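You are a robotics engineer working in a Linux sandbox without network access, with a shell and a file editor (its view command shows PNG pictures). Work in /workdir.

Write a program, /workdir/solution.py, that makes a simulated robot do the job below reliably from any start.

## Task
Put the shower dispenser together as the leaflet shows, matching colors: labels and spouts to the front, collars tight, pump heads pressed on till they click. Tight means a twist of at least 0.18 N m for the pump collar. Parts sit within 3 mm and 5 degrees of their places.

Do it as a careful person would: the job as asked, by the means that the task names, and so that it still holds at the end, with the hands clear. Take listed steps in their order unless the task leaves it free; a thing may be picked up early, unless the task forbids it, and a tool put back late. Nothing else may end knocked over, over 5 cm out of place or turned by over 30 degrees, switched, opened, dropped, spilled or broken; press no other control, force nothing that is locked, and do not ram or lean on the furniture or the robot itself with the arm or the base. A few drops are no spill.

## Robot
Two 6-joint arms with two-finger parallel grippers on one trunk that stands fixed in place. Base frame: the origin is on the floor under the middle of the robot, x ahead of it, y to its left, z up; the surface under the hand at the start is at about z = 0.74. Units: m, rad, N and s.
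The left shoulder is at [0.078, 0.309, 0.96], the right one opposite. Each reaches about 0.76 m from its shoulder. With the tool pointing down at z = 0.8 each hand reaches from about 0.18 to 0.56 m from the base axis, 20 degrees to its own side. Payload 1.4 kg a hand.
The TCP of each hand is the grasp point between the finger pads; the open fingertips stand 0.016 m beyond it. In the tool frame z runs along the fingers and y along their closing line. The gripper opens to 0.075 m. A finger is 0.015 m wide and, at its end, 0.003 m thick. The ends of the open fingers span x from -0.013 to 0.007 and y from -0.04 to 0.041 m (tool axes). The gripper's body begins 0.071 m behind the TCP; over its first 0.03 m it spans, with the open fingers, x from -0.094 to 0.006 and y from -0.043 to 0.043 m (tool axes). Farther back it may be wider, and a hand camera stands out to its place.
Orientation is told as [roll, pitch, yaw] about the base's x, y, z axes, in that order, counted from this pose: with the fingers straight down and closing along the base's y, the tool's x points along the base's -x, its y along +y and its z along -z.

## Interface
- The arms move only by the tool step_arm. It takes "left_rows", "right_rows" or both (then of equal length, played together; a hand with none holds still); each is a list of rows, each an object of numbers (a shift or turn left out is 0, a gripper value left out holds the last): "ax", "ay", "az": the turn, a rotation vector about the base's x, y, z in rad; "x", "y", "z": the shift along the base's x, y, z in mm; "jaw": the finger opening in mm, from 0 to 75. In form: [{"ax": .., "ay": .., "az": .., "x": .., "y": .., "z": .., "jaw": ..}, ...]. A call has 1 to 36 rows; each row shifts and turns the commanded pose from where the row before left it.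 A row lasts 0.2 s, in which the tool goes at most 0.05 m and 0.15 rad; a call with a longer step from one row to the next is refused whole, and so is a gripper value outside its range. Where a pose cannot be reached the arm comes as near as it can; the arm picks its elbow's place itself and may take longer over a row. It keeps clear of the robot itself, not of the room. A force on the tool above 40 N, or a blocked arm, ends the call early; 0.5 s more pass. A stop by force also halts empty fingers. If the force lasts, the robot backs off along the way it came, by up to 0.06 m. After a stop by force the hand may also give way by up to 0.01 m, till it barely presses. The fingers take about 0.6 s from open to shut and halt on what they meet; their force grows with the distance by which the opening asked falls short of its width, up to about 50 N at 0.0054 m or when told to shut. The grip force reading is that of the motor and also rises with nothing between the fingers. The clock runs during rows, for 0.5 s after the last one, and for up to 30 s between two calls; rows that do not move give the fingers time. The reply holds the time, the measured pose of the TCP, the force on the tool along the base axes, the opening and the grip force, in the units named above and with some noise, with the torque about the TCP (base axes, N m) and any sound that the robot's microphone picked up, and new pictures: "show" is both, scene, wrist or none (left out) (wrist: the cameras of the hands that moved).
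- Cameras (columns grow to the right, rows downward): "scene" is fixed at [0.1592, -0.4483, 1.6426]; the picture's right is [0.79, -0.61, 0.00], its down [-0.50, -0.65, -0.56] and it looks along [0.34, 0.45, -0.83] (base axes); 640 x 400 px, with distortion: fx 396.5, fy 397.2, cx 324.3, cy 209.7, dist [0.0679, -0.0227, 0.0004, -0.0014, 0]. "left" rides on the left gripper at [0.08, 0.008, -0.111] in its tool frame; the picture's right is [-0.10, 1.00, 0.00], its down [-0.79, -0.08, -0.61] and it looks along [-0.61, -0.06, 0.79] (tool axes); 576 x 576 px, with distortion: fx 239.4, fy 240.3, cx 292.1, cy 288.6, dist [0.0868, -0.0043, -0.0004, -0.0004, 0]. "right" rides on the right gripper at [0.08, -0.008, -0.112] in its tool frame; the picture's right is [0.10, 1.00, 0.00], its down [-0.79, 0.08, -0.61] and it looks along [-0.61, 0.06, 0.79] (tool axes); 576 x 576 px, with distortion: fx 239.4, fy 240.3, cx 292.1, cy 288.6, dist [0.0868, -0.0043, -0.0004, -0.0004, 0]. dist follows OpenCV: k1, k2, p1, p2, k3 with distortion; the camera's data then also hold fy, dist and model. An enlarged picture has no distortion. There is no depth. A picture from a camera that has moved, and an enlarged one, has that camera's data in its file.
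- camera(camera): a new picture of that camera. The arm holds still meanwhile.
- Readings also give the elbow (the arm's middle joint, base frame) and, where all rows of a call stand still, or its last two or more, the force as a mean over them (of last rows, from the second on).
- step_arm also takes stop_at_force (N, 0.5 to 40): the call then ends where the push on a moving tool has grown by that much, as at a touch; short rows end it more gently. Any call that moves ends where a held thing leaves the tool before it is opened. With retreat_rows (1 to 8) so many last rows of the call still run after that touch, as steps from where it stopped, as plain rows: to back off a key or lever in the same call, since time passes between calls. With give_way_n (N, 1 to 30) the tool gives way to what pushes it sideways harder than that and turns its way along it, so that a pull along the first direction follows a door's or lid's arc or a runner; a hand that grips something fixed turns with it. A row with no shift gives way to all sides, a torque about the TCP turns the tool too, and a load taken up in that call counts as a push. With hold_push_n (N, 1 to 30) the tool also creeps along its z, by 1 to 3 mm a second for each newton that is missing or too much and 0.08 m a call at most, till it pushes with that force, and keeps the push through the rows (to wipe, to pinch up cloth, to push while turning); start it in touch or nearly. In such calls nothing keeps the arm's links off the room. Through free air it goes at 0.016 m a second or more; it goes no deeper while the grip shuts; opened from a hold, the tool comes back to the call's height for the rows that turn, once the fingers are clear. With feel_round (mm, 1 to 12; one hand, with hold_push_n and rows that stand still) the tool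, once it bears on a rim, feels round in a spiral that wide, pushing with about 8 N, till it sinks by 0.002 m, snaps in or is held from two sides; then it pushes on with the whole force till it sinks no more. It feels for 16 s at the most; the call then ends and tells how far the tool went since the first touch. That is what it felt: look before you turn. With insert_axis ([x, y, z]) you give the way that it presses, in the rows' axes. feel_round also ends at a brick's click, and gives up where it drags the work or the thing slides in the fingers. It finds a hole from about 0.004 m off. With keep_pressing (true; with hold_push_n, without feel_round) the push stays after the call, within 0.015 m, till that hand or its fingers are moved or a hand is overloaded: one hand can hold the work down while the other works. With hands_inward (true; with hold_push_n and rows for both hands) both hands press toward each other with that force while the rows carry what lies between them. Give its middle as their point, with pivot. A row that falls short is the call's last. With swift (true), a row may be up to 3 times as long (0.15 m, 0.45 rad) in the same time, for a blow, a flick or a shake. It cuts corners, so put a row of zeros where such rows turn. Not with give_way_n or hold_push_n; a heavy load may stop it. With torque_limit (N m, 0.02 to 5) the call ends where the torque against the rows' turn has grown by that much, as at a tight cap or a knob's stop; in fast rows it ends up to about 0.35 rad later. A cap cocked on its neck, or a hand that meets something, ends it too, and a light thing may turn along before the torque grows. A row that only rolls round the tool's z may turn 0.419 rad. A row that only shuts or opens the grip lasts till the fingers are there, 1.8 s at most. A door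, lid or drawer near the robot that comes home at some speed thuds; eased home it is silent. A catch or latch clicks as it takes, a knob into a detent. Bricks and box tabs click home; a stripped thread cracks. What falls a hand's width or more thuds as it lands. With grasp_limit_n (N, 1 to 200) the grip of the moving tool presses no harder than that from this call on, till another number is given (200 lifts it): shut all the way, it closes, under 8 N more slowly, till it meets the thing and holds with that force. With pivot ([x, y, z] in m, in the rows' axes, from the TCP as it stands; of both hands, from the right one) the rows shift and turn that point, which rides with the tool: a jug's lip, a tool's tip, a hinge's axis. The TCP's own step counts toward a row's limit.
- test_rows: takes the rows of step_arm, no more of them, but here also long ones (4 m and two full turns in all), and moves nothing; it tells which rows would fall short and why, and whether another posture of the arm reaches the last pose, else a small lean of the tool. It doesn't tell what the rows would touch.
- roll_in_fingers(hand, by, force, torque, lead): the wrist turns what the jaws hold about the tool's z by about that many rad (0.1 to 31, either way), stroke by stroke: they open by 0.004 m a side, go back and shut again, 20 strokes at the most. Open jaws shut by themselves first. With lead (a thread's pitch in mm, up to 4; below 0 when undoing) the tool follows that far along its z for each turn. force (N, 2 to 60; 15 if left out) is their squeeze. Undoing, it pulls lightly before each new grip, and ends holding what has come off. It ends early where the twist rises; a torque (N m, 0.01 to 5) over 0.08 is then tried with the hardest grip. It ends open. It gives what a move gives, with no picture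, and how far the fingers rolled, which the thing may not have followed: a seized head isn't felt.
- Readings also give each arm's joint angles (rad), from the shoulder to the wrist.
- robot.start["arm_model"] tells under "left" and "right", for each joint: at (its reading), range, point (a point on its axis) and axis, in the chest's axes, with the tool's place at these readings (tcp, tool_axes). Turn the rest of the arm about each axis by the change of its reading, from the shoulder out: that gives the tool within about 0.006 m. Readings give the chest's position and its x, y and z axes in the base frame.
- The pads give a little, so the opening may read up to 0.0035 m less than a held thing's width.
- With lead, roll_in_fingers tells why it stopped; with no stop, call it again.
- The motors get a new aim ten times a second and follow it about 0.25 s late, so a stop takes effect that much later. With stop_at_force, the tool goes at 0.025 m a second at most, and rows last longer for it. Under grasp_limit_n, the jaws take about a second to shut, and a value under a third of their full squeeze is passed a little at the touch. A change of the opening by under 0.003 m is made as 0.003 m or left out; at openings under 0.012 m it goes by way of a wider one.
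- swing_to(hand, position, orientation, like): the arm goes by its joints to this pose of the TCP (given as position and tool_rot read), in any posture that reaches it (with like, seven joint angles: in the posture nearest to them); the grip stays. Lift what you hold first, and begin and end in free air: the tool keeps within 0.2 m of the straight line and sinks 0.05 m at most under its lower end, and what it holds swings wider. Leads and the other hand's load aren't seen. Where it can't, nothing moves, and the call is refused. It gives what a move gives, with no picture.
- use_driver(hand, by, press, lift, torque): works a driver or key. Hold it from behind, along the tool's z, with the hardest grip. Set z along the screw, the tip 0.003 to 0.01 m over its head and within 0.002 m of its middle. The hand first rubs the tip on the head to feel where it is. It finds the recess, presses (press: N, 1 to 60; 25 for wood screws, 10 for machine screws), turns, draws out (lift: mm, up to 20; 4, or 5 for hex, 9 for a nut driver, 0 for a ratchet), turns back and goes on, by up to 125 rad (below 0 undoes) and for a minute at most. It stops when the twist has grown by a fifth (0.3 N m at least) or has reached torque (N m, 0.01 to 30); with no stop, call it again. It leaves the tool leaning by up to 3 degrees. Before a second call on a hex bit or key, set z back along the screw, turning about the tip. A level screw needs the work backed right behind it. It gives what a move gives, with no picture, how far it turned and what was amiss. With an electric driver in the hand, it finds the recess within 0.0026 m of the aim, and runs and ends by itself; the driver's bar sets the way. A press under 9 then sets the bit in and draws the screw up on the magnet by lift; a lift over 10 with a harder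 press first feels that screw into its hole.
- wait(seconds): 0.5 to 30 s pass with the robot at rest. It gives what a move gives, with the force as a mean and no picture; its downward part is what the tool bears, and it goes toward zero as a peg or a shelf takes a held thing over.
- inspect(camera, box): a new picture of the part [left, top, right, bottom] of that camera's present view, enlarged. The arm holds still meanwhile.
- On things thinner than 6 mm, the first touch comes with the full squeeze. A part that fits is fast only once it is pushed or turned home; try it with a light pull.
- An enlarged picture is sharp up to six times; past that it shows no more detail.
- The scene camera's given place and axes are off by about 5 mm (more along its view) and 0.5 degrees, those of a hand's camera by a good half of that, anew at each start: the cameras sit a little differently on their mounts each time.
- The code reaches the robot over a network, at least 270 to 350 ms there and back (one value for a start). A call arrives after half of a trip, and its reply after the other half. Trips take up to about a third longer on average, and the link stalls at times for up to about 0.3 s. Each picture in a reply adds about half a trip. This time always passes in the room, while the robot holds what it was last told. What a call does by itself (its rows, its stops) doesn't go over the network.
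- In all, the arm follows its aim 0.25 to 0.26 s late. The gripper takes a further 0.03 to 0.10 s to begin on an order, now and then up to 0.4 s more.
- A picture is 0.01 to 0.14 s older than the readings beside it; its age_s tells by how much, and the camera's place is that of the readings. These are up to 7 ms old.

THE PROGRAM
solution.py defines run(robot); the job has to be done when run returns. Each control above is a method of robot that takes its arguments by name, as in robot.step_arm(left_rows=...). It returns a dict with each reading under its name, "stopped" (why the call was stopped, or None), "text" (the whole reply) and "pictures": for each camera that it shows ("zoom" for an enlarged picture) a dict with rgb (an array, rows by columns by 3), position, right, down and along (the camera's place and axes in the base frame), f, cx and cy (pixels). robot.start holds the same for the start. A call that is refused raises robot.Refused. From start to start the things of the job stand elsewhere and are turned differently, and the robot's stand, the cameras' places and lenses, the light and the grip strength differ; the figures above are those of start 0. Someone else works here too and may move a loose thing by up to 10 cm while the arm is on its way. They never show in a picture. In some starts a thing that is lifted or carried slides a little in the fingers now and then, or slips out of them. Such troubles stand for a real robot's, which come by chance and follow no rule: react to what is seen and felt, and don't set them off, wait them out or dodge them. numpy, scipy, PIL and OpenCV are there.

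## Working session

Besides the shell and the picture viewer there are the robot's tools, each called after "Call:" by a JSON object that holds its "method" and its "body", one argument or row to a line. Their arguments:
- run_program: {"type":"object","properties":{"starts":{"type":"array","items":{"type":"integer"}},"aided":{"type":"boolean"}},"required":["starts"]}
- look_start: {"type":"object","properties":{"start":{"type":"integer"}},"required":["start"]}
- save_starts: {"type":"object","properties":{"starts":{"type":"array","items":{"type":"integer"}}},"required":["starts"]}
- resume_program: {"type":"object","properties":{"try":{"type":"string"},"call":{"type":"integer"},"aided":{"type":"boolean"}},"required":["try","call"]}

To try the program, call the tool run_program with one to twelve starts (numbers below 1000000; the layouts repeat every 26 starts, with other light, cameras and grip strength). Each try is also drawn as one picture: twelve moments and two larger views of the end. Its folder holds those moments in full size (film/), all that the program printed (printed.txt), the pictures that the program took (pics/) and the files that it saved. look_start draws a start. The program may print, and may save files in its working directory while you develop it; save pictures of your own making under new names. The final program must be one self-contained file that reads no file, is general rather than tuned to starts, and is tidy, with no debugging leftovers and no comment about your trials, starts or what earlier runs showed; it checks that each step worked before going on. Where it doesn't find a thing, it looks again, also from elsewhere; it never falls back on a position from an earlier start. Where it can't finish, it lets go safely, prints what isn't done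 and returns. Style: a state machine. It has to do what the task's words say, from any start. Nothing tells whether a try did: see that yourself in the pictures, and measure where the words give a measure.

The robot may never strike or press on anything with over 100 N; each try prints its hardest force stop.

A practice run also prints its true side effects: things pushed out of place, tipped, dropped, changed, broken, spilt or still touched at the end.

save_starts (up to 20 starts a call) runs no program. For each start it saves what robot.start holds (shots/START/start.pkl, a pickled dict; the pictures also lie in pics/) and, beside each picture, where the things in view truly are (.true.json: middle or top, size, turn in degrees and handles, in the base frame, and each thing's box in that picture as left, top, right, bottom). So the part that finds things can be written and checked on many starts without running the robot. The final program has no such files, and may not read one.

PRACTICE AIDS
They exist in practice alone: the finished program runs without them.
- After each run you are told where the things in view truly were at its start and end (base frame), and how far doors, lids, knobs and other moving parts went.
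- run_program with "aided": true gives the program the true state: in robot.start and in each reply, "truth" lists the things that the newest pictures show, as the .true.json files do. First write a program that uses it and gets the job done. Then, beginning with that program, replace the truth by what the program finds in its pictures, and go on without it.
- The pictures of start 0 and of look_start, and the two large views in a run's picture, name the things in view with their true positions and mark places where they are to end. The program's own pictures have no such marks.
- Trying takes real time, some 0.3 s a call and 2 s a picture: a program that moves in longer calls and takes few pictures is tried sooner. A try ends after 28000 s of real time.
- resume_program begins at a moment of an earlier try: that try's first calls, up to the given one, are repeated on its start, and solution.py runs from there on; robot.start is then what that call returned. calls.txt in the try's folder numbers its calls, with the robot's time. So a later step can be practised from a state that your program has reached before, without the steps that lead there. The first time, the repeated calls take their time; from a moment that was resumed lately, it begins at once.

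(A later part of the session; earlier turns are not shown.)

```bash
cd /workdir; cat src/j_job.py
```

```text
# ------------------------------------------------------------------------------------------------------- the job

REGIONS = np.array([(-0.04, 0.0), (0.01, -0.26), (-0.05, 0.25), (0.13, 0.3), (0.12, 0.0), (-0.08, 0.42), (0.25, 0.42),
                    (-0.1, -0.4), (0.2, -0.38), (-0.12, -0.14), (0.25, 0.14)])
REGION_RADIUS = 0.15
RACK_SLOTS = shift(0, np.array([0.05, 0.0, -0.05]), (119 - FLANGE) * MM)
PUMP_SEAT, COLLAR_SEAT, HEAD_SEAT = NECK_TOP - FLANGE, 117.0, 152.0
THREAD_LENGTH, THREAD_PITCH, COLLAR_PADS = 6.0, 3.0, 130.0
SQUEEZE, PAD_GIVE = 8 * MM, 4.5 * MM
LIGHT_GRIP, FULL_GRIP = 15, 200
HANDY_DISTANCE, MOST_PULL = 0.5, 0.04       # for the holder, which has to end within 5 cm of where it stood
PRESSES = (5, 9, 12, 14.5, 17, 19.5, 22, 24)
TIGHT = 0.38                        # as it is read: the twist that is asked for, and twice the wrist's friction
ROCKING = {BOTTLE: spread([0.5, 0.5, 0.3], 1.0), YOKE: spread([2, 2, 0.6], [0.5, 1.0, 1.0])}
MOST_FAILURES, MOST_TROUBLES, MOST_SEARCHES, MOST_SECONDS = 12, 40, 2, 2400


def disc(middle, radius):
    a = np.arange(8) * np.pi / 4
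    return middle + np.c_[radius * np.cos(a), radius * np.sin(a), np.zeros(8)]


@dataclass(eq=False)
class Step:
    """A part, and its place in the frame of the part that bears it."""
    thing: Thing
    support: Thing
    place: np.ndarray
    screwed: bool = False
    turned: float = 0.0
    done: bool = False
    failures: int = 0

    @property
    def goal(self):
        return self.support.pose @ self.place

    def goal_like(self, T):
        """Of the poses that the part may have in its place, the one nearest to a pose."""
        kind, yaw = self.thing.kind, yaw_of(inverse(self.goal) @ T)
        return self.goal @ turn(Z, yaw if kind.round else max(np.array(kind.yaws) * DEG, key=lambda a: np.cos(a - yaw)))

    @property
    def nearest_goal(self):
        return self.goal_like(self.thing.pose)

    @property
    def stuck(self):
        """Whether the part must not be lifted: the holder, or a head on its stem, which would take the bottle along."""
        kind, off = self.thing.kind, (self.thing.pose - self.goal)[:3, 3]
        return kind is HOLDER or kind is HEAD and length(off[:2]) < 7 * MM and off[Z] < 7.5 * MM

    @property
    def fitted(self):
        thing, off = self.thing, inverse(self.nearest_goal) @ self.thing.pose
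        return (not thing.mislabelled and length(apply(off, thing.shape.centre[None])[0] - thing.shape.centre) < 3 * MM
                and length(rotvec(off)) < 4.5 * DEG)


class Job:
    """The state machine. Each state does its work, checks it and returns the next state."""

    def __init__(self, robot):
        self.world = World(robot.start)
        self.planner = Planner(self.world)
        self.driver = Driver(robot, self.world, self.planner)
        self.stages, self.step, self.move = [], None, None
        self.origin = None          # where the held part was taken
        self.rims = []              # that the held part has yet to pass
        self.turns = None           # the grips of a stroke on a collar
        self.misses = self.setbacks = self.troubles = 0     # at this rim, with this grip, and in all
        self.searches = 0           # of the whole table, in vain

    @property
    def steps(self):
        return [step for stage in self.stages for step in stage]

    @property
    def spent(self):
        """Whether it is time to give up."""
        return (self.troubles > MOST_TROUBLES or self.searches > MOST_SEARCHES
                or self.driver.reply['time_s'] > MOST_SECONDS
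                or any(step.failures >= MOST_FAILURES for step in self.steps if not step.done))

    # Looking

    def rest_pose(self, arm):
        return arm.joints(shift(0.27, 0.37 * arm.side, 1.06) @ leaning(0.0, 12 * DEG))

    def go(self, arm, q, jaw=None):
        """Takes an arm to some joint angles; the other one makes way if it has to."""
        other, travel = self.world.other(arm), self.driver.travel
        crowded = self.planner.apart(arm, np.linspace(arm.q, q, 8)[1:]).min() < self.planner.berth
        if crowded or not travel(arm, q, jaw):
            travel(other, self.rest_pose(other))
            if not travel(arm, q, jaw):
                raise Trouble(f'there is no free way for the {arm.name} arm')

    def view(self, arm, points, heading, elevation, distance, busy=None):
        q = self.planner.viewpoint(arm, points, heading, elevation, distance, busy)
        if q is not None and np.abs(q - arm.q).max() > 0.02:
            self.go(arm, q, None if arm.held else OPEN)
        return q is not None

    def look(self, arms, points, border, *things, insist=()):
        """Takes pictures of some points with some hands' cameras, and watches things in them."""
        return self.world.watch([self.driver.picture(arm, points, border) for arm in arms], things, insist)

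    def sees(self, arm, thing, border):
        """Whether a hand's camera shows a thing about where it is thought to be."""
        return self.look([arm], thing.points, border, *thing.bearers[::-1], thing, insist=[thing])[0, -1] > 0

    def examine(self, thing):
        """Looks at a thing from new sides, till it is seen where it is thought to be."""
        arms = sorted(self.world.arms, key=lambda arm: -arm.side * thing.centre[Y])
        for heading, elevation in ((-30, 50), (-70, 30)):
            for arm in arms:
                if self.view(arm, thing.points, arm.side * heading * DEG, elevation * DEG, 0.28 + thing.shape.radius,
                             self.world.other(arm).q[None]):
                    if self.sees(arm, thing, 0.03):
                        return True
        return False

    def scan(self, arm, middle, heading, wanted, radius=REGION_RADIUS):
        """Looks at a part of the table, for the wanted things among others."""
        world = self.world
        if not self.view(arm, disc(middle + [0, 0, 0.02], 0.5 * radius), heading, 62 * DEG, 0.46):
            return None
        picture = self.driver.picture(arm, disc(middle + [0, 0, 0.02], radius + 0.04))
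        world.watch([picture], [thing for thing in world.known() if length(thing.centre - middle) < radius + 0.12])
        for thing in wanted:
            if not thing.known:
                world.search(picture, thing, middle, radius + 0.03)
        return picture

    def find(self, thing, near):
        """Searches the table for a thing, from where it was expected outwards, with both hands' cameras."""
        world = self.world
        thing.known = False
        regions = apply(world.board, np.c_[REGIONS, np.zeros(len(REGIONS))])
        regions = [np.r_[near[:2], MAT], *regions[np.argsort(length(regions - near))]]
        for second in (False, True):
            for middle in regions:
                arm = world.arms[int((middle[Y] < 0) != (second and abs(middle[Y]) < 0.22))]
                other = world.other(arm)
                if length((other.pose[:3, 3] - middle)[:2]) < 0.2:
                    self.go(other, self.rest_pose(other))
                self.scan(arm, middle, arm.side * (0.7 if second and middle[Y] * arm.side > 0.22 else -0.3), [thing])
                if thing.known:
                    return
        self.searches += 1
        raise Trouble(f'the {thing.name} is nowhere to be seen')

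    def locate(self, step):
        """Finds a part that has gone out of sight: in its place or in the rack if it was last seen over that, else on
        the table."""
        thing, near, rack = step.thing, step.thing.centre, self.world.rack
        slots = [(rack, rack.pose @ slot) for slot in RACK_SLOTS if thing.kind is PUMP]
        for bearer, T in [(step.support, step.nearest_goal)] + slots:
            if length((thing.pose - T)[:2, 3]) < 0.02 and thing.tilt < 30 * DEG:
                thing.restart(bearer, T, spread([1.5, 1.5, 5], [3, 3, 8]))
                thing.known = self.examine(thing)
        if not thing.known:
            self.find(thing, near)

    def bearers(self):
        """What the part goes on, and what else tells where that is."""
        world, step = self.world, self.step
        if step.support is world.holder:
            return [world.holder] + world.bottles * (step.thing.kind is YOKE)
        bottle = [step.support, *step.support.bearers][-2]
        return [bottle] + [thing for thing in world.known(step.thing) if bottle in thing.bearers or thing is world.yoke]

    def unsettle(self):
        """Allows for the part having slid in the fingers, and for what it goes on having been pushed."""
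        arm, step = self.move.arm, self.step
        if arm.held:
            arm.held.loosen(spread(0.6, 0.8), arm.pose, inverse(arm.held.local)[:3, 3])
        self.world.holder.loosen(spread([1.5, 1.5, 0], [0, 0, 0.7]))
        for bearer in [step.support, *step.support.bearers][:-1]:
            bearer.loosen(spread([0.3, 0.3, 0], 0.15))

    def post(self, arm, points, busy):
        """Sets the idle hand's camera to watch some points from its own side."""
        self.view(self.world.other(arm), points, arm.side * 55 * DEG, 30 * DEG, 0.34, busy)

    def watch_joint(self):
        """Looks at the part and at what it goes on with both cameras, and sees that both are there."""
        arm, thing, bearers = self.move.arm, self.step.thing, self.bearers()
        points = np.vstack([thing.points, apply(self.step.nearest_goal, thing.shape.points)])
        if bearers[0].kind is BOTTLE:
            points = np.vstack([points, apply(bearers[0].pose, disc(np.array([0, 0, SHOULDER * MM]), 0.02))])
        seen = self.look([arm, self.world.other(arm)], points, 0.02, *bearers, thing, insist=[bearers[0], thing]) > 0
        if not seen[:, :-1].any():
            self.world.holder.known = False
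            raise Trouble(f'the {bearers[0].name} is not where it was')
        if not seen[:, -1].any():
            raise Trouble(f'the {thing.name} is not where it should be')

    # States: finding out what to do

    def survey(self):
        """Finds the holder and the parts, and reads from the dots which bottle goes where."""
        world, (left, right) = self.world, self.world.arms
        for arm in world.arms:
            fingers = apply(arm.pose, np.array([(x, y, z) for x, z in ((0, 0.016), (-0.05, -0.03)) for y in (-0.05, 0.05)]))
            world.check_mount(self.driver.picture(arm, fingers, 0.01), arm)
        for x, y in ((0.5, 0.05), (0.55, -0.1), (0.55, 0.2), (0.4, 0.0)):
            if not world.holder.known:
                self.scan(left, np.array([x, y, MAT]), -0.3, [world.holder], 0.2)
        if not world.holder.known:
            self.searches += 1
            raise Trouble('the holder is nowhere to be seen')
        middles = apply(world.board, np.c_[REGIONS, np.zeros(len(REGIONS))])
        dots = world.read_dots(self.scan(left, middles[0], -0.4, [world.trough]))
        for region, heading in ((2, -0.1), (3, 0.0), (3, -0.8), (3, 0.7)):
            if region == 2 or not all(np.diff(np.sort(bottle.label))[-1] > 0.7 for bottle in world.bottles):
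                self.scan(left, middles[region], heading, world.bottles + world.heads)
        dots += world.read_dots(self.scan(right, middles[0], 0.4, [world.trough]))
        self.scan(right, middles[1], 0.1, [world.rack, world.yoke] + world.collars)
        if not world.rack.known:
            self.find(world.rack, middles[1])
        for pump, slot in zip(world.pumps, RACK_SLOTS):
            pump.restart(world.rack, world.rack.pose @ slot, spread([1, 1, 0.3], [1, 1, 0.1]), (0, 0, FLANGE * MM))
            pump.known = True
        for thing in world.things:
            if not thing.known:
                self.find(thing, middles[2 if thing.kind in (BOTTLE, HEAD) else 0 if thing is world.trough else 1])
        self.lay_out(max(permutations(range(3)), key=lambda order: dots[range(3), order].sum()))
        return self.choose

    def lay_out(self, sockets):
        """Lists the leaflet's steps, given the socket of each colour. A far holder is drawn nearer on the way."""
        world, holder = self.world, self.world.holder
        from_left = sorted(range(3), key=lambda k: -sockets[k])
        bottles, heads = [world.bottles[k] for k in from_left], [world.heads[k] for k in from_left]
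        collars = sorted(world.collars, key=lambda collar: -collar.centre[Y])
        pull = min(holder.centre[X] - HANDY_DISTANCE, MOST_PULL)
        self.stages = [
            [Step(world.trough, holder, shift(-33.35 * MM, 0, FLOOR * MM))],
            [Step(holder, Room, shift(-pull) @ holder.pose, done=pull < 0.015)],
            [Step(world.bottles[k], holder, shift(SOCKET_X * MM, SOCKETS[sockets[k]] * MM, FLOOR * MM))
             for k in from_left[::-1]],
            [Step(world.yoke, holder, shift(SOCKET_X * MM, 0, (FLOOR + SHOULDER) * MM))],
            [Step(pump, bottle, shift(z=PUMP_SEAT * MM)) for pump, bottle in zip(world.pumps, bottles)],
            [Step(collar, bottle, shift(z=(COLLAR_SEAT + THREAD_LENGTH) * MM)) for collar, bottle in zip(collars, bottles)],
            [Step(collar, bottle, shift(z=COLLAR_SEAT * MM), True) for collar, bottle in zip(collars, bottles)],
            [Step(head, pump, shift(z=(HEAD_SEAT - PUMP_SEAT) * MM)) for head, pump in zip(heads, world.pumps)][::-1]]

    def choose(self):
        """Picks the next part of the leaflet's present step, and the way to move it."""
        world = self.world
        steps = next(([step for step in stage if not step.done] for stage in self.stages
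                      if not all(step.done for step in stage)), None)
        if steps is None:
            return self.review
        holding = any(arm.held for arm in world.arms)
        for stand in (world.holder, world.rack):
            if not (stand.known or self.spent or holding and self.setbacks > 2):
                stand.known = self.examine(stand)
                if not stand.known:
                    self.find(stand, stand.centre)
        if holding:
            return self.carry
        if self.spent:
            return self.finish
        steps.sort(key=lambda step: (step.thing.known, step.failures, step.thing.tilt > 30 * DEG))
        for self.step in steps:
            thing = self.step.thing
            if self.step.screwed:
                return self.reach
            if not thing.known:
                self.locate(self.step)
                self.step.done = self.step.fitted
                return self.choose
            thing.face_label()
            self.move = (self.planner.move(thing, self.step.goal, self.step.failures % 5 < 4)
                         or self.planner.move(thing, self.step.goal))
            if self.move:
                return self.approach
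            if thing is world.holder:
                self.step.done = True
                return self.choose
        self.step.thing.known = False
        raise Trouble(f'no grip reaches the {self.step.thing.name}')

    # States: taking a part to its place

    def over(self, thing, grip):
< truncated lines 290-337 >
...n, self.setbacks, stuck = thing.pose, 0, self.step.stuck
        thing.hang_on(arm)
        arm.held = thing
        pad = apply(thing.local @ move.grip, np.array([[0, 0, PAD]]))[0]
        thing.local = shift(y=-pad[Y]) @ thing.local
        thing.loosen(spread([1, 1, 1], 2), arm.pose, apply(move.grip, np.array([[0, 0, PAD]]))[0])
        if stuck:
            return self.press if thing.kind is HEAD else self.slide
        driver.glide(arm, shift(z=thing.kind.lift) @ arm.pose, pace=0.02)
        if not self.sees(arm, thing, 0.015):
            raise Trouble(f'the {thing.name} is not in the hand as it should be')
        return self.carry

    def place(self, height):
        """The pose of the held part at a height over where it is to go."""
        move, step = self.move, self.step
        if not move.final:
            return shift(z=height) @ move.target
        aside = np.interp(height, (12 * MM, 22 * MM), step.thing.kind.aside) * MM
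        return step.goal @ shift(aside, 0, height) @ inverse(step.goal) @ step.goal_like(move.target)

    def target(self, height):
        return self.place(height) @ inverse(self.step.thing.local)

    def miss(self):
        """How far the held part's foot is beside its way down, and how high it is over its place."""
        thing = self.step.thing
        foot = apply(thing.pose, thing.kind.foot)
        height = apply(inverse(self.place(0.0)), foot)[:, Z].mean()
        return length((foot - apply(self.place(height), thing.kind.foot))[:, :2]).mean(), height

    def aim(self, height):
        """Moves the held part to a height on its way down: by a nudge if it is nearly there."""
        arm, thing, tool = self.move.arm, self.step.thing, self.target(height)
        beside, over = self.miss()
        if beside > 0.006 or abs(over - height) > 0.016 or length(rotvec(tool @ inverse(arm.pose))) > 2 * DEG:
            self.driver.glide(arm, tool)
        else:
            self.driver.nudge(arm, tool, apply(thing.local, thing.kind.foot))

    def carry(self):
        """Takes the part over its place, or over a place where it can be gripped anew."""
        step, thing, arm = self.step, self.step.thing, self.move.arm
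        thing.face_label()
        self.move = move = (self.planner.move(thing, step.goal, self.setbacks < 3 and not self.spent)
                            or Move(arm, inverse(thing.local), arm.width, self.origin, False, 0.0))
        if not move.final:
            self.go(arm, arm.joints(self.target(0.03)))
            return self.put_down
        self.go(arm, arm.joints(self.target(thing.kind.entry)))
        self.post_at_place(arm.q)
        self.rims, self.misses = list(thing.kind.rims), 0
        self.unsettle()
        return self.align

    def align(self):
        """Lines the part up just over the next rim, under both cameras."""
        height, leeway = self.rims[0][0] * MM + OVER_RIM, self.rims[0][1] * MM
        if self.miss()[1] > height + OVER_WAY:
            self.aim(height + 0.004)
        for k in range(10):
            if k in (0, 1, 3, 6):
                self.watch_joint()
            if self.step.thing.mislabelled:
                raise Trouble(f'the label of the {self.step.thing.name} is on another side')
            beside, over = self.miss()
            if beside < leeway * (0.65 + 0.06 * k) and over < height + 0.005:
                break
            self.aim(height)
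        return self.enter

    def enter(self):
        """Takes the part through the rim. If it stays on top, it is lifted and lined up again."""
        arm, thing, rim = self.move.arm, self.step.thing, self.rims[0][0] * MM
        for depth in (0.007, 0.010):
            self.driver.nudge(arm, self.target(rim - depth), apply(thing.local, thing.kind.foot), 0.35)
            if self.miss()[1] < rim - 0.005:
                break
        else:
            self.unsettle()
            self.watch_joint()
        if self.miss()[1] < rim - 0.003:
            self.rims, self.misses = self.rims[1:], 0
            return self.align if self.rims else self.lower
        self.misses += 1
        if self.misses > 3:
            raise Trouble(f'the {thing.name} does not go into its place')
        self.driver.glide(arm, self.target(rim + OVER_RIM))
        return self.align

    def lower(self):
        """Lets the part down into its place."""
        arm, thing = self.move.arm, self.step.thing
        if thing.kind is HEAD:
            return self.press
        for depth in (0.002, 0.005):
            if self.miss()[1] > 1.5 * MM:
                self.driver.glide(arm, self.target(-depth), pace=0.008)
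        if self.miss()[1] > 4 * MM + thing.kind.drop:
            raise Trouble(f'the {thing.name} does not go down into its place')
        return self.release

    def press(self):
        """Presses a head onto its stem, harder and harder, till it clicks, and turns its spout to the front."""
        arm, head = self.move.arm, self.step.thing
        for _ in range(3):
            q, clicked = arm.joints(self.target(0.0)), False
            for force in PRESSES:
                clicked = self.driver.push(arm, q, force, head.centre)
                if clicked or self.miss()[1] < -2 * MM or length((head.pose - self.step.goal)[:2, 3]) > 6 * MM:
                    break
            self.driver.ease(arm)
            self.unsettle()
            self.watch_joint()
            if clicked or self.miss()[1] < 2 * MM:
                break
        for _ in range(3):
            if abs(yaw_of(inverse(self.step.goal) @ head.pose)) > 2 * DEG:
                self.driver.glide(arm, self.target(self.miss()[1]))
                self.watch_joint()
        return self.release

    def slide(self):
        """Draws the holder over the mat, and eases off."""
        arm, self.step.done = self.move.arm, True
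        self.driver.glide(arm, self.target(MM), pace=0.006)
        self.driver.relax(arm)
        return self.release

    def put_down(self):
        arm, thing = self.move.arm, self.step.thing
        self.sees(arm, thing, 0.015)
        self.driver.glide(arm, self.target(0.008), self.target(-0.003), pace=0.008)
        return self.release

    def release(self):
        driver, move, step = self.driver, self.move, self.step
        arm, thing = move.arm, step.thing
        height = self.miss()[1]
        thing.hang_on(step.support if move.final else Room)
        arm.held = None
        driver.set_jaw(arm, opening(move.width, RELEASE_ROOM))
        thing.local = inverse(thing.parent.pose) @ shift(z=-height) @ thing.pose
        thing.loosen(spread([1.5, 1.5, 2], [1.5, 1.5, 2]), about=thing.shape.centre)
        driver.glide(arm, withdrawn(arm.pose, self.over(thing, move.grip)[1]), pace=0.015)
        return self.verify

    def verify(self):
        """Sees where the part has got to, and whether that is its place."""
        step, thing, arm = self.step, self.step.thing, self.move.arm
        if not self.move.final:
            thing.known = self.sees(arm, thing, 0.02)
            step.failures += 1
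            return self.choose
        seen = self.look([arm, self.world.other(arm)], thing.points, 0.02, *self.bearers(), thing, insist=[thing])
        if not (seen[:, -1].max() > 0 and step.fitted):
            thing.loosen(spread(2, 2), about=thing.shape.centre)
            thing.known = self.examine(thing) or step.screwed
        if not (thing.known and step.fitted):
            raise Trouble(f'the {thing.name} is not in its place')
        if thing.kind.round:
            thing.rename(turn(Z, -yaw_of(thing.local)))
        self.world.belief.learn(step.support, thing, inverse(step.support.pose) @ step.nearest_goal,
                                np.diag(spread([0.8, 0.8, 0.5], [0.4, 0.4, 1.5]) ** -2))
        step.done, self.planner.berth = True, BERTH
        return self.choose

    # States: screwing a collar down

    def pads(self):
        """Where the fingers hold a collar on a bottle that stands upright in its socket."""
        socket = next(step.goal for step in self.steps if step.thing is self.step.support)
        return apply(socket, np.array([[0, 0, COLLAR_PADS * MM]]))[0]

    def stroke(self):
        """The tool's poses along a stroke on the collar."""
        return shift(*self.pads()) @ self.turns

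    def reach(self):
        """Brings a hand's fingers round a collar that sits on its bottle, under the other hand's camera."""
        collar, width = self.step.thing, COLLAR.widths[0]
        arm, self.turns = self.planner.stroke(collar, self.pads(), width)
        if arm is None or len(self.turns) < 5:
            raise Trouble(f'no hand can turn the {collar.name}')
        self.move = Move(arm, self.turns[0], width, self.step.goal, True, 0.0)
        above = arm.joints(shift(z=0.04) @ self.stroke()[0])
        busy = np.vstack([above, arm.joints(self.stroke()[::2])])
        self.post(arm, collar.points, busy)
        self.go(arm, above, opening(width, FINGER_ROOM))
        self.post(arm, collar.points, busy)
        self.unsettle()
        self.watch_joint()
        self.driver.glide(arm, self.stroke()[0])
        return self.screw

    def pinch(self, force):
        """Shuts the fingers on the collar at the start of a stroke."""
        world, arm, collar = self.world, self.move.arm, self.step.thing
        world.holder.loosen(spread([1.5, 1.5, 0], [0, 0, 0.7]))
        self.look([world.other(arm)], np.vstack([collar.points, self.step.support.points]), 0.02, world.holder,
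                  *self.bearers(), collar, insist=[world.holder])
        self.driver.settle(arm, self.stroke()[0], (0, 0, PAD), 2 * MM)
        self.driver.set_jaw(arm, 0.0, grasp_limit_n=force)
        if abs(arm.width - self.move.width) > PAD_GIVE:
            raise Trouble(f'the fingers closed to {arm.width / MM:.0f} mm on the {collar.name}')

    def unpinch(self, angle):
        """Eases off and opens the fingers after the collar has been turned by an angle, which rocks the bottles."""
        arm, collar = self.move.arm, self.step.thing
        self.driver.relax(arm)
        self.driver.set_jaw(arm, opening(self.move.width, FINGER_ROOM), grasp_limit_n=FULL_GRIP)
        self.step.turned += angle
        collar.local[Z, 3] = max(collar.local[Z, 3] - THREAD_PITCH * MM * angle / (2 * np.pi), COLLAR_SEAT * MM)
        collar.loosen(spread([0.1, 0.1, 0.5], 0.1))
        for step in self.steps:
            if step.thing.kind in ROCKING:
                step.thing.restart(step.support, step.nearest_goal, ROCKING[step.thing.kind])

    def screw(self):
        """One stroke with a light grip, which slips once the collar is down."""
        arm, step = self.move.arm, self.step
        thread = 2 * np.pi * THREAD_LENGTH / THREAD_PITCH + 25 * DEG
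        if step.turned > thread * (1.6 + 0.4 * step.failures):
            raise Trouble(f'the {step.thing.name} does not get tight')
        self.pinch(LIGHT_GRIP)
        left = int(np.ceil((thread - step.turned) / STROKE_STEP))
        q = arm.joints(self.stroke()[:left + 1 if left > 0 else None])
        self.driver.bear(arm, np.vstack([arm.q, q[1:]]), 4.0, self.pads())
        self.unpinch((len(q) - 1) * STROKE_STEP)
        self.driver.follow(arm, np.vstack([arm.q, q[-2::-1]]))
        return self.screw if step.turned < thread else self.cinch

    def cinch(self):
        """Turns the collar on with the full grip in small steps, till the twist shows that it is tight."""
        driver, arm = self.driver, self.move.arm
        self.pinch(FULL_GRIP)
        q = resample(arm.joints(self.stroke()[:5]), np.full(4, 2))
        for k in range(1, len(q)):
            driver.bear(arm, q[k - 1:k + 1], 6.0, self.pads())
            tight = k > 1 and driver.reply[arm.name + '_torque'][Z] > TIGHT
            if tight:
                break
        self.unpinch(k * STROKE_STEP / 2)
        if not tight:
            driver.follow(arm, np.vstack([arm.q, q[k - 1::-1]]))
            return self.screw
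        driver.glide(arm, shift(z=0.04) @ arm.pose, pace=0.015)
        return self.verify

    # States: trouble, and the end

    def recover(self):
        """Takes stock after a trouble: opens a hand that holds nothing that it can carry, and lifts the hands clear."""
        self.troubles += 1
        self.setbacks += 1
        self.planner.berth = min(self.planner.berth + 0.015, BERTH + 0.045)
        if self.troubles > MOST_TROUBLES + 6:
            return self.report
        if self.step:
            self.step.failures += 1
            self.step.thing.failed += [self.move] if self.move else []
        for arm in self.world.arms:
            if arm.held and arm.width < self.move.width - PAD_GIVE:
                arm.held.hang_on(Room)
                arm.held.known, arm.held = False, None
            if arm.adrift:
                self.driver.ease(arm)
            if arm.held and self.step.stuck:
                self.driver.relax(arm)
                return self.release
            if self.move and arm is self.move.arm and not arm.held and arm.jaw < self.move.width:
                self.driver.relax(arm)
                self.driver.set_jaw(arm, opening(self.move.width, RELEASE_ROOM), grasp_limit_n=FULL_GRIP)
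            self.driver.rise(arm)
        return self.choose if self.stages else self.finish if self.spent else self.survey

    def review(self):
        """Looks at the whole dispenser from both sides. A head or the trough can still be put right."""
        world = self.world
        steps = list({step.thing: step for step in self.steps if step.thing is not world.holder}.values())
        things = [world.holder] + [step.thing for step in steps]
        points = np.vstack([thing.points for thing in things])
        for thing in things:
            thing.loosen(spread(0.7, [0.3, 0.3, 2 if thing.kind is HEAD else 0.3]))
        for arm in world.arms:
            if self.view(arm, points, -arm.side * 35 * DEG, 40 * DEG, 0.38):
                self.look([arm], points, 0.01, *things, insist=things[:1])
        for step in steps:
            step.done = step.fitted or self.examine(step.thing) and step.fitted
            step.failures += 0 if step.done else 3
        amiss = {step.thing.kind for step in steps if not step.done}
        return self.choose if amiss and amiss <= {HEAD, TROUGH} else self.finish

    def finish(self):
        """Takes the hands clear."""
        for arm in self.world.arms:
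            self.go(arm, self.rest_pose(arm), OPEN)
        return self.report

    def report(self):
        left = dict.fromkeys(step.thing.name for step in self.steps if not step.done)
        print('The dispenser is together.' if self.stages and not left else f"Not done: {', '.join(left) or 'all'}.")


def run(robot):
    job = Job(robot)
    state = job.survey
    while state:
        try:
            state = state()
        except (Trouble, robot.Refused) as trouble:
            print(f'Trouble in the state {state.__name__}: {trouble}')
            state = job.recover
```

```bash
cd /workdir; grep -v "nudge" runs/023_start57/log.txt | awk '$1>=112' | cut -c1-170 | grep -v " miss " | head -120
```

```text
112 172    see 111 holder 0.74/153 d=1.6 0.4deg
112 172    see 111 purple bottle 0.57/386 d=3.3 0.8deg
112 172    see 112 holder 0.65/235 d=0.1 0.1deg
112 172    see 112 purple bottle 0.65/266 d=0.2 0.3deg
112 172 DONE purple bottle [ 0.1 -0.6 -1. ] [ 0.2 -0.   0.9] ([0.579, -0.027, 0.82], -91.0, 0)
112 172 == choose purple bottle left lean 45 head -30  cpu 21
112 172 == approach teal bottle left lean 45 head -30  cpu 21
116 172    see 116 teal bottle 0.52/513 d=1.0 1.1deg
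116 172 == grasp teal bottle left lean 36 head 7  cpu 21
118 172    see 118 teal bottle 0.49/565 d=1.5 0.2deg
118 172    doubt
118 172    see 118 teal bottle 0.50/557 d=3.5 1.7deg
119 187   settle 1 calls [-0.21  0.16 -1.5 ]
121 191 TROUBLE the left arm was stopped: stopped in row 4 (left hand): the held thing left the tool; the commanded pose is now the measured one
121 191 == recover teal bottle left lean 36 head 8  cpu 21
124 195 == choose teal bottle left lean 36 head 8  cpu 21
126 195    see 126 holder 0.76/340 d=1.5 0.1deg
126 195    see 126 purple bottle 0.64/72 d=0.5 0.1deg
126 195    see 126 trough 0.75/154 d=0.9 0.2deg
126 195    see 126 teal head 0.76/138 d=2.6 0.2deg
126 195    see 126 purple head 0.71/97 d=0.6 0.1deg
126 195    see 126 orange head 0.74/124 d=0.1 0.2deg
126 195    search teal bottle True [0.52 0.21 0.81]
126 195 == choose teal bottle left lean 21 head -20  cpu 23
126 195 == approach teal bottle left lean 21 head -20  cpu 23
128 195    see 128 teal bottle 0.61/488 d=4.4 1.0deg
128 195 == grasp teal bottle left lean 47 head -22  cpu 23
130 195    see 130 teal bottle 0.46/564 d=0.7 0.2deg
130 195    doubt
130 195    see 130 teal bottle 0.48/564 d=0.9 0.6deg
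130 195   settle 0 calls [-0.58  0.47  2.35]
133 195    see 133 teal bottle 0.53/521 d=0.7 0.9deg
133 195 == carry teal bottle left lean 45 head -23  cpu 23
134 212 == align teal bottle left lean 44 head -60  cpu 24
136 212    see 135 holder 0.70/174 d=2.9 0.3deg
136 212    see 135 teal bottle 0.47/504 d=0.2 0.1deg
136 212    see 136 holder 0.66/195 d=1.9 0.3deg
136 212    see 136 teal bottle 0.53/313 d=1.9 1.0deg
136 212    doubt
136 212    see 135 teal bottle 0.48/503 d=0.2 0.3deg
136 212    see 136 teal bottle 0.64/326 d=3.8 2.2deg
136 212    see 136 holder 0.63/207 d=4.3 0.8deg
136 212    see 135 holder 0.48/182 d=3.7 0.9deg
139 216    see 138 holder 0.55/233 d=3.0 0.3deg
139 216    see 138 teal bottle 0.47/496 d=0.1 0.1deg
139 216    see 139 holder 0.64/191 d=0.5 0.0deg
139 216    see 139 teal bottle 0.58/289 d=1.2 0.1deg
139 216    doubt
139 216    see 138 teal bottle 0.49/494 d=1.0 0.4deg
139 216    see 139 teal bottle 0.64/286 d=7.4 1.1deg
139 216    see 138 holder 0.72/181 d=3.2 0.8deg
139 216    see 139 holder 0.62/193 d=1.5 0.5deg
143 220    see 142 holder 0.67/245 d=0.9 0.2deg
143 220    see 142 teal bottle 0.50/382 d=0.3 0.1deg
143 220    see 143 holder 0.59/190 d=1.0 0.0deg
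143 220    see 143 teal bottle 0.73/219 d=0.6 0.1deg
143 220 == enter teal bottle left lean 46 head -61  cpu 25
147 224    see 146 holder 0.65/246 d=0.7 0.3deg
147 224    see 146 teal bottle 0.60/377 d=1.7 0.3deg
147 224    see 147 holder 0.58/189 d=0.5 0.1deg
147 224    see 147 teal bottle 0.72/222 d=1.5 0.6deg
147 224 == lower teal bottle left lean 46 head -61  cpu 25
148 228 == release teal bottle left lean 46 head -61  cpu 25
150 230 == verify teal bottle left lean 46 head -61  cpu 25
152 230    see 151 holder 0.69/189 d=1.0 0.2deg
152 230    see 151 teal bottle 0.56/387 d=1.3 0.4deg
152 230    see 152 holder 0.65/190 d=0.4 0.0deg
152 230    see 152 teal bottle 0.66/261 d=0.6 0.4deg
152 230 DONE teal bottle [ 0.5  0.  -0.9] [ 0.2 -0.1  0.2] ([0.58, 0.042, 0.82], -90.0, 0)
152 230 == choose teal bottle left lean 46 head -61  cpu 26
152 230 == approach yoke right lean 53 head 30  cpu 26
155 230    see 155 yoke 0.73/550 d=2.6 0.2deg
155 230 == grasp yoke right lean 47 head 90  cpu 26
157 230    see 157 yoke 0.71/563 d=0.6 0.1deg
159 244   settle 2 calls [ 0.48  1.48 -1.42]
162 244    see 162 yoke 0.73/492 d=2.1 0.5deg
162 244 == carry yoke right lean 47 head 90  cpu 27
165 254 LET GO yoke [ 0.54 -0.18  0.94] ([0.489, -0.155, 0.763], -76.0, 146)
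165 254 TROUBLE practice drop of the yoke
165 254 == recover yoke right lean 45 head 91  cpu 27
167 257 == choose yoke right lean 44 head 91  cpu 27
169 257    see 169 holder 0.47/251 d=3.4 0.4deg
169 257    see 169 rack 0.58/465 d=3.7 0.3deg
169 257    see 169 teal bottle 0.46/30 d=1.9 0.8deg
169 257    see 169 purple bottle 0.64/71 d=0.3 0.3deg
169 257    see 169 orange bottle 0.64/160 d=0.3 0.5deg
169 257    see 169 trough 0.64/270 d=0.6 0.1deg
169 257    see 169 pump 1 0.76/67 d=0.5 0.7deg
169 257    see 169 pump 2 0.58/155 d=1.5 0.6deg
169 257    see 169 pump 3 0.62/168 d=2.3 0.8deg
169 257    see 169 collar 1 0.58/127 d=1.5 0.3deg
169 257    see 169 collar 2 0.73/166 d=0.6 0.4deg
169 257    see 169 collar 3 0.55/138 d=0.8 3.0deg
169 257    search yoke False 
170 257    see 170 holder 0.34/209 d=0.1 0.0deg
170 257    see 170 rack 0.54/270 d=0.2 0.1deg
170 257    see 170 purple bottle 0.68/42 d=0.3 0.2deg
170 257    see 170 orange bottle 0.64/160 d=0.1 0.3deg
170 257    see 170 trough 0.63/78 d=0.1 0.2deg
170 257    see 170 pump 1 0.73/68 d=0.1 0.1deg
170 257    see 170 pump 2 0.59/154 d=0.3 0.2deg
170 257    see 170 pump 3 0.60/163 d=0.3 0.1deg
170 257    see 170 collar 1 0.58/126 d=0.1 0.1deg
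170 257    see 170 collar 2 0.71/167 d=0.1 0.5deg
170 257    see 170 collar 3 0.68/138 d=0.2 0.1deg
170 257    search yoke False 
171 257    see 171 holder 0.45/347 d=0.2 0.0deg
171 257    see 171 teal bottle 0.55/59 d=0.7 0.4deg
171 257    see 171 purple bottle 0.67/73 d=0.2 0.1deg
171 257    see 171 orange bottle 0.62/134 d=0.1 0.2deg
171 257    see 171 trough 0.62/223 d=0.2 0.0deg
171 257    see 171 pump 1 0.70/57 d=0.2 0.0deg
171 257    see 171 collar 1 0.60/107 d=0.1 0.2deg
171 257    see 171 collar 2 0.00/0 d=0.0 0.0deg
171 257    see 171 collar 3 0.72/114 d=0.1 0.2deg
171 257    see 171 purple head 0.71/66 d=1.4 0.1deg
171 257    search yoke False 
174 257    see 174 holder 0.57/319 d=1.7 0.2deg
174 257    see 174 teal bottle 0.76/161 d=0.2 0.1deg
174 257    see 174 purple bottle 0.68/174 d=0.3 0.4deg
```

```bash
cd /workdir; sed -n 286,340p src/j_job.py; cat src/g_world.py
```

```text
    # States: taking a part to its place

    def over(self, thing, grip):
        """The tool's pose on a thing, and how far up from there the fingertips are well clear of the thing."""
        tool = thing.pose @ grip
        around = thing.points - tool[:3, 3]
        return tool, (around[length(around[:, :2]) < 0.06] @ way_up(tool)).max(initial=0.0) + TIPS_OVER

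    def post_at_place(self, also):
        move, thing = self.move, self.step.thing
        over = shift(z=np.array([0.0, thing.kind.entry, thing.kind.rims[-1][0] * MM + OVER_RIM])) @ move.target
        points = np.vstack([apply(over[-1], thing.shape.points), disc(over[-1, :3, 3], 0.012)])
        self.post(move.arm, points, np.vstack([also, move.arm.joints(over @ move.grip)]))

    def approach(self):
        """Puts one hand's camera on watch and the other hand over the part, and sees that the part is still there."""
        world, move, thing = self.world, self.move, self.step.thing
        arm = move.arm
        q = arm.joints(withdrawn(*self.over(thing, move.grip)))
        if move.final:
            self.post_at_place(q)
        self.go(arm, q, opening(move.width, FINGER_ROOM + 3 * MM))
        thing.loosen(spread([2, 2, 0.1], [0.1, 0.1, 2]), about=thing.shape.centre)
        things = [*thing.bearers[::-1], thing]
        seen = self.look([arm], thing.points, 0.02, *things, insist=things)[0]
        if seen[-1] <= 0:
            gone = things[0] if seen[0] < 0 and things[0] is world.rack else thing
            gone.known = False
            raise Trouble(f'the {gone.name} is not where it was seen')
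        change = twist_of(inverse(arm.pose) @ withdrawn(*self.over(thing, move.grip)))
        if length(change[:3]) < 0.025 and length(change[3:]) < 12 * DEG and not thing.mislabelled:
            return self.grasp
        self.step.failures += 1
        return self.choose

    def grasp(self):
        """Takes the part, lifts it, and sees how it sits in the fingers."""
        driver, move, thing = self.driver, self.move, self.step.thing
        arm = move.arm
        tool, height = self.over(thing, move.grip)
        way = withdrawn(tool, [height, height - 0.012, 0.004])
        on_line = length((way[0] - arm.pose)[:2, 3]) < 0.005
        driver.glide(arm, *way[int(on_line):], jaw=opening(move.width, FINGER_ROOM))
        seen = self.look([arm], thing.points, 0.01, *thing.bearers[::-1], thing, insist=[thing])
        if seen[0, -1] < 0 and self.step.failures % 3 < 2:
            raise Trouble(f'the {thing.name} is not between the fingers')
        driver.settle(arm, thing.pose @ move.grip, (0, 0, PAD), 1.5 * MM)
        driver.set_jaw(arm, max(move.width - SQUEEZE, 0.0))
        if abs(arm.width - move.width) > PAD_GIVE:
            raise Trouble(f'the fingers closed to {arm.width / MM:.0f} mm on the {thing.name}')
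        self.origin, self.setbacks, stuck = thing.pose, 0, self.step.stuck
        thing.hang_on(arm)
        arm.held = thing
        pad = apply(thing.local @ move.grip, np.array([[0, 0, PAD]]))[0]
# ----------------------------------------------------------------------------------------------------- the world

BOARD_IN_RACK, BOARD_IN_HOLDER = shift(-0.11, 0.26), shift(-0.045)
BOARD_HALF, TABLE_AREA = np.array([0.16, 0.39]), np.array([[-0.21, -0.52], [0.36, 0.56]])
LEAFLET = shift(0.18) @ turn(Y, 24 * DEG), Shape([block(0, 80, -185, 185, 0, 290)])
TRAY = shift(0.25, 0.39), Shape([block(0, 330, -100, 100, -8, 12)])
BARS = np.eye(4), Shape([block(-131, -63, y - 5, y + 5, 0, 12) for y in (-289, -221)])
PLATFORM = np.eye(4), Shape([block(-300, 150, -420, 420, 500, 950)])


class World:
    """What is known of the arms and the things, and how pictures add to it."""

    def __init__(self, start):
        self.belief = belief = Belief()
        self.arms = [Arm(belief, name, start) for name in SIDES]
        self.holder, self.rack = Thing(belief, 'holder', HOLDER, 'wood'), Thing(belief, 'rack', RACK, 'wood')
        self.trough, self.yoke = Thing(belief, 'trough', TROUGH, 'white'), Thing(belief, 'yoke', YOKE, 'wood')
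        self.bottles = [Thing(belief, colour + ' bottle', BOTTLE, colour) for colour in COLOURS]
        self.heads = [Thing(belief, colour + ' head', HEAD, tint)
                      for colour, tint in zip(COLOURS, ('teal', 'purple', 'light orange'))]
        self.pumps = [Thing(belief, f'pump {k}', PUMP, 'white') for k in (1, 2, 3)]
        self.collars = [Thing(belief, f'collar {k}', COLLAR, 'black') for k in (1, 2, 3)]
        self.things = [self.holder, self.rack, *self.bottles, self.yoke, self.trough, *self.pumps, *self.collars,
                       *self.heads]

    @property
    def board(self):
        return self.rack.pose @ BOARD_IN_RACK if self.rack.known else self.holder.pose @ BOARD_IN_HOLDER

    def other(self, arm):
        return self.arms[arm is self.arms[0]]

    def known(self, *but):
        return [thing for thing in self.things if thing not in but and all(t.known for t in [thing, *thing.bearers])]

    def carried(self, thing):
        return any(arm.held is thing for arm in self.arms)

    def ground(self, points, border=0.0):
        """The height of the mat or the table under points."""
        if not (self.rack.known or self.holder.known):
            return np.full(points.shape[:-1], MAT)
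        on_board = (np.abs(apply(inverse(self.board), points)[..., :2]) < BOARD_HALF + border).all(-1)
        return np.where(on_board, MAT, TABLE)

    def on_table(self, points):
        if not (self.rack.known or self.holder.known):
            return np.ones(points.shape[:-1], bool)
        xy = apply(inverse(self.board), points)[..., :2]
        return ((xy > TABLE_AREA[0]) & (xy < TABLE_AREA[1])).all(-1)

    def before_leaflet(self, points):
        return self.on_table(points) & (points[..., X] < (self.board @ LEAFLET[0])[X, 3])

    def obstacles(self, *but):
        """The poses and shapes of all that stands in the way."""
        found = [(thing.pose, thing.shape) for thing in self.known(*but) if not self.carried(thing)] + [PLATFORM]
        if self.rack.known or self.holder.known:
            found += [(self.board @ T, shape) for T, shape in (TRAY, BARS)]
            found += [(shift(self.board[X, 3], 0, MAT) @ LEAFLET[0], LEAFLET[1])]
        return found

    def bodies(self, but=None):
        """The poses and shapes of all that may hide a thing."""
        return ([(thing.pose, thing.shape) for thing in self.known(but)]
                + [(arm.pose, hand_shape(round(arm.width / MM))) for arm in self.arms])

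    def blockers(self, camera, but=None):
        view = inverse(camera.pose)
        return np.vstack([apply(view @ T, shape.triangles) for T, shape in self.bodies(but)])

    def match(self, picture, thing):
        """Matches a thing's outline where it is thought to be."""
        T, J = self.belief.relative(picture.camera, thing)
        return register(picture, thing.shape, thing.tint, T, J @ self.belief.cov @ J.T,
                        self.blockers(picture.camera, thing))

    def match_guess(self, picture, thing, T, rest):
        """Matches a thing's outline from a guessed pose, of which only the place in the picture is sure."""
        seen, J = inverse(picture.camera.pose) @ T, adjoint(inverse(T)) @ picture.camera.jacobian()
        A = adjoint(pose(T[:3, :3].T, thing.shape.centre))
        cov = J @ self.belief.cov @ J.T + (A * rest.sigma ** 2) @ A.T + 1e-12 * np.eye(6)
        across = skew(unit(apply(seen, thing.shape.centre[None])[0])) @ seen[:3, :3]
        H = np.c_[across, -across @ skew(thing.shape.centre)] / (0.002 + 0.04 * thing.shape.radius)
        return register(picture, thing.shape, thing.tint, seen, np.linalg.inv(np.linalg.inv(cov) + H.T @ H),
                        self.blockers(picture.camera, thing))

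    def check(self, picture, thing):
        """Corrects the estimate by a thing in a picture, if it is there. Gives the match."""
        match = self.match(picture, thing)
        if match.points >= 20 and match.support > thing.kind.needed:
            self.belief.learn(picture.camera, thing, match.T, match.info, match.pull)
        return match

    def watch(self, pictures, things, insist=()):
        """Corrects the estimate by some things in some pictures. Gives, for each picture and thing, 1 if it is there,
        -1 if it is not, and 0 if that can't be seen. To insist on a thing is to allow, where the outlines fit badly,
        that it has slid or that the arms are farther off than they use to be."""
        def worth(matches):
            return sum(max(m.support - thing.kind.needed, -0.03) * min(m.points / 100, 1)
                       for (_, thing), m in matches.items())

        before = self.belief.save()
        matches = {(picture, thing): self.check(picture, thing) for picture in pictures for thing in things}
        if insist and any(m.points >= 20 and m.support < thing.kind.needed + 0.12 * (m.points >= 60)
                          for (_, thing), m in matches.items() if thing in insist or m.points >= 60):
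            first = self.belief.save()
            self.belief.restore(before)
            self.doubt(insist)
            wider = {pair: self.check(*pair) for pair in sorted(matches, key=lambda pair: -matches[pair].points)}
            if worth(wider) > worth(matches) + 0.12:
                matches = wider
            else:
                self.belief.restore(first)
        seen = {pair: np.sign(m.support - pair[1].kind.needed) * (m.points >= 20) for pair, m in matches.items()}
        for (picture, thing), there in seen.items():
            if there > 0:
                self.read_label(picture, thing)
        return np.array([[seen[picture, thing] for thing in things] for picture in pictures])

    def doubt(self, things):
        for thing in dict.fromkeys([thing, *thing.bearers][-1] for thing in things):
            if self.carried(thing):
                pads = apply(inverse(thing.local), np.array([[0, 0, PAD]]))[0]
                thing.loosen(spread([4, 0.5, 4], [2, 9, 2]), thing.parent.pose, pads)
                thing.loosen(spread(0, [0, 0, 0.3 / length(thing.shape.points[:, :2]).max()]), thing.pose)
            else:
                thing.loosen(spread([5, 5, 0.1], [0.05, 0.05, 3]), about=thing.shape.centre)
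        for arm in self.arms:
            arm.posture.fade(np.full(6, 0.6), 2.2)

    def check_mount(self, picture, arm):
        """Finds from the fingers' outline where the camera sits on its hand."""
        T, J = self.belief.relative(arm.camera, arm)
        shape = hand_shape(round(arm.width / MM))
        match = register(picture, shape, 'black', T, J @ self.belief.cov @ J.T, np.zeros((0, 3, 3)))
        if match.support > 0.36:
            self.belief.learn(arm.camera, arm, match.T, 0.3 * match.info, 0.3 * match.pull)

    def laid(self, kind, rest, spot):
        """The poses of a kind of thing that lies in one way at a spot, at its several yaws."""
        centre = apply(rest.pose, kind.shape.centre[None])[0]
        return shift(*spot[:2], self.ground(spot[None], 0.01)[0]) @ turn(Z, rest.yaws) @ shift(*-centre[:2]) @ rest.pose

    def guesses(self, chart, kind, middle, radius):
        """Poses on the table at which a chart may show a kind of thing, the likeliest first."""
        found = []
        for rest in kind.rests:
            height = MAT + apply(rest.pose, kind.shape.centre[None])[0, Z]
            for spot in chart.spots(middle, radius, height, kind.size):
                fits = chart.overlay(kind.shape, self.laid(kind, rest, spot), 0.008 + 0.7 * kind.shape.radius)
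                found += [(score, T, rest) for score, T in sorted(fits, key=lambda fit: -fit[0])[:2]]
        found.sort(key=lambda guess: guess[2].handicap - guess[0])
        return [(T, rest) for score, T, rest in found[:4 + len(kind.rests)] if score > max(0.3, 0.6 * found[0][0])]

    def search(self, picture, thing, middle, radius):
        """Looks for a thing on the table round a point: for a white or black one on the mat first, where it stands
        out, and then in front of the leaflet. Tells whether it was found."""
        kind, bodies = thing.kind, self.bodies(thing)
        allowed = self.on_table if thing.tint in HUES else lambda places: self.ground(places, -0.006) == MAT
        chart = Chart(picture, thing.tint, bodies, allowed)
        if self.adopt(chart, thing, self.guesses(chart, kind, middle, radius), kind.support, 0.38):
            return True
        if thing.tint in HUES:
            return False
        chart = Chart(picture, thing.tint, bodies, self.before_leaflet)
        if thing.tint == 'black':
            return self.adopt(chart, thing, self.guesses(chart, kind, middle, radius), kind.support + 0.12, 0.38)
        fits = sorted(chart.trace(kind.shape, self.laid(kind, kind.rests[0], middle), radius), key=lambda fit: -fit[0])
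        guesses = [(T, kind.rests[0]) for score, T in fits[:4] if score > 0.4]
        return self.adopt(chart, thing, guesses, kind.support + 0.05, -np.inf)

    def adopt(self, chart, thing, guesses, least_support, least_score):
        """Takes the best of some guesses for a thing, if its outline is there and it stands out well enough."""
        picture, found = chart.picture, []
        for T, rest in guesses:
            match = self.match_guess(picture, thing, T, rest)
            there = picture.camera.pose @ match.T
            centre = apply(there, thing.shape.centre[None])
            score = chart.overlay(thing.shape, there[None], 0.0)[0][0]
            free = all(o.shape.distance(apply(inverse(o.pose), centre))[0] > 0.004 for o in self.known(thing))
            whole = picture.inside(picture.project(apply(match.T, thing.shape.points))).mean() > 0.75
            support = match.support - rest.handicap
            if free and whole and match.points >= 40 and support > least_support and score > least_score:
                found.append((score + support, T, rest, match))
        if not found:
            return False
        _, T, rest, match = max(found, key=lambda entry: entry[0])
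        thing.restart(Room, T, rest.sigma, thing.shape.centre)
        thing.known, thing.label = True, np.zeros(4)
        self.belief.learn(picture.camera, thing, match.T, match.info, match.pull)
        self.read_label(picture, thing)
        return True

    def read_dots(self, picture):
        """How much of each colour shows on the floor of each socket."""
        spots = np.array([[(SOCKET_X + r * np.cos(a), y + r * np.sin(a), FLOOR) for r in (3, 7, 11) for a in range(6)]
                          for y in SOCKETS]) * MM
        uv = picture.project(apply(inverse(picture.camera.pose) @ self.holder.pose, spots))
        return np.array([(sample(picture.likeness(colour), uv) * picture.inside(uv)).mean(1) for colour in COLOURS])

    def read_label(self, picture, bottle):
        """Gathers which face of a bottle has the label."""
        if bottle.kind is not BOTTLE:
            return
        T = inverse(picture.camera.pose) @ bottle.pose
        label = [(-26, y, z) for y in (-14, 0, 14) for z in (50, 60, 70, 80, 89)]
        bare = [(-26, y, z) for y in (-14, 0, 14) for z in (12, 22, 33, 99)]
        blockers = self.blockers(picture.camera, bottle)
        for k in range(4):
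            face = T @ turn(Z, k * np.pi / 2)
            P = apply(face, np.array(label + bare) * MM)
            uv = picture.project(P)
            seen = picture.inside(uv) & (unit(P) @ face[:3, X] > 0.2) & ~hidden(P, blockers)
            like = sample(picture.likeness(bottle.tint), uv[:, None])[:, 0]
            on, off = like[:len(label)][seen[:len(label)]], like[len(label):][seen[len(label):]]
            if len(on) >= 5 and len(off) >= 3 and off.mean() > 0.6:
                bottle.label[k] += np.clip(5 * (off.mean() - on.mean() - 0.4), -1, 1)
```

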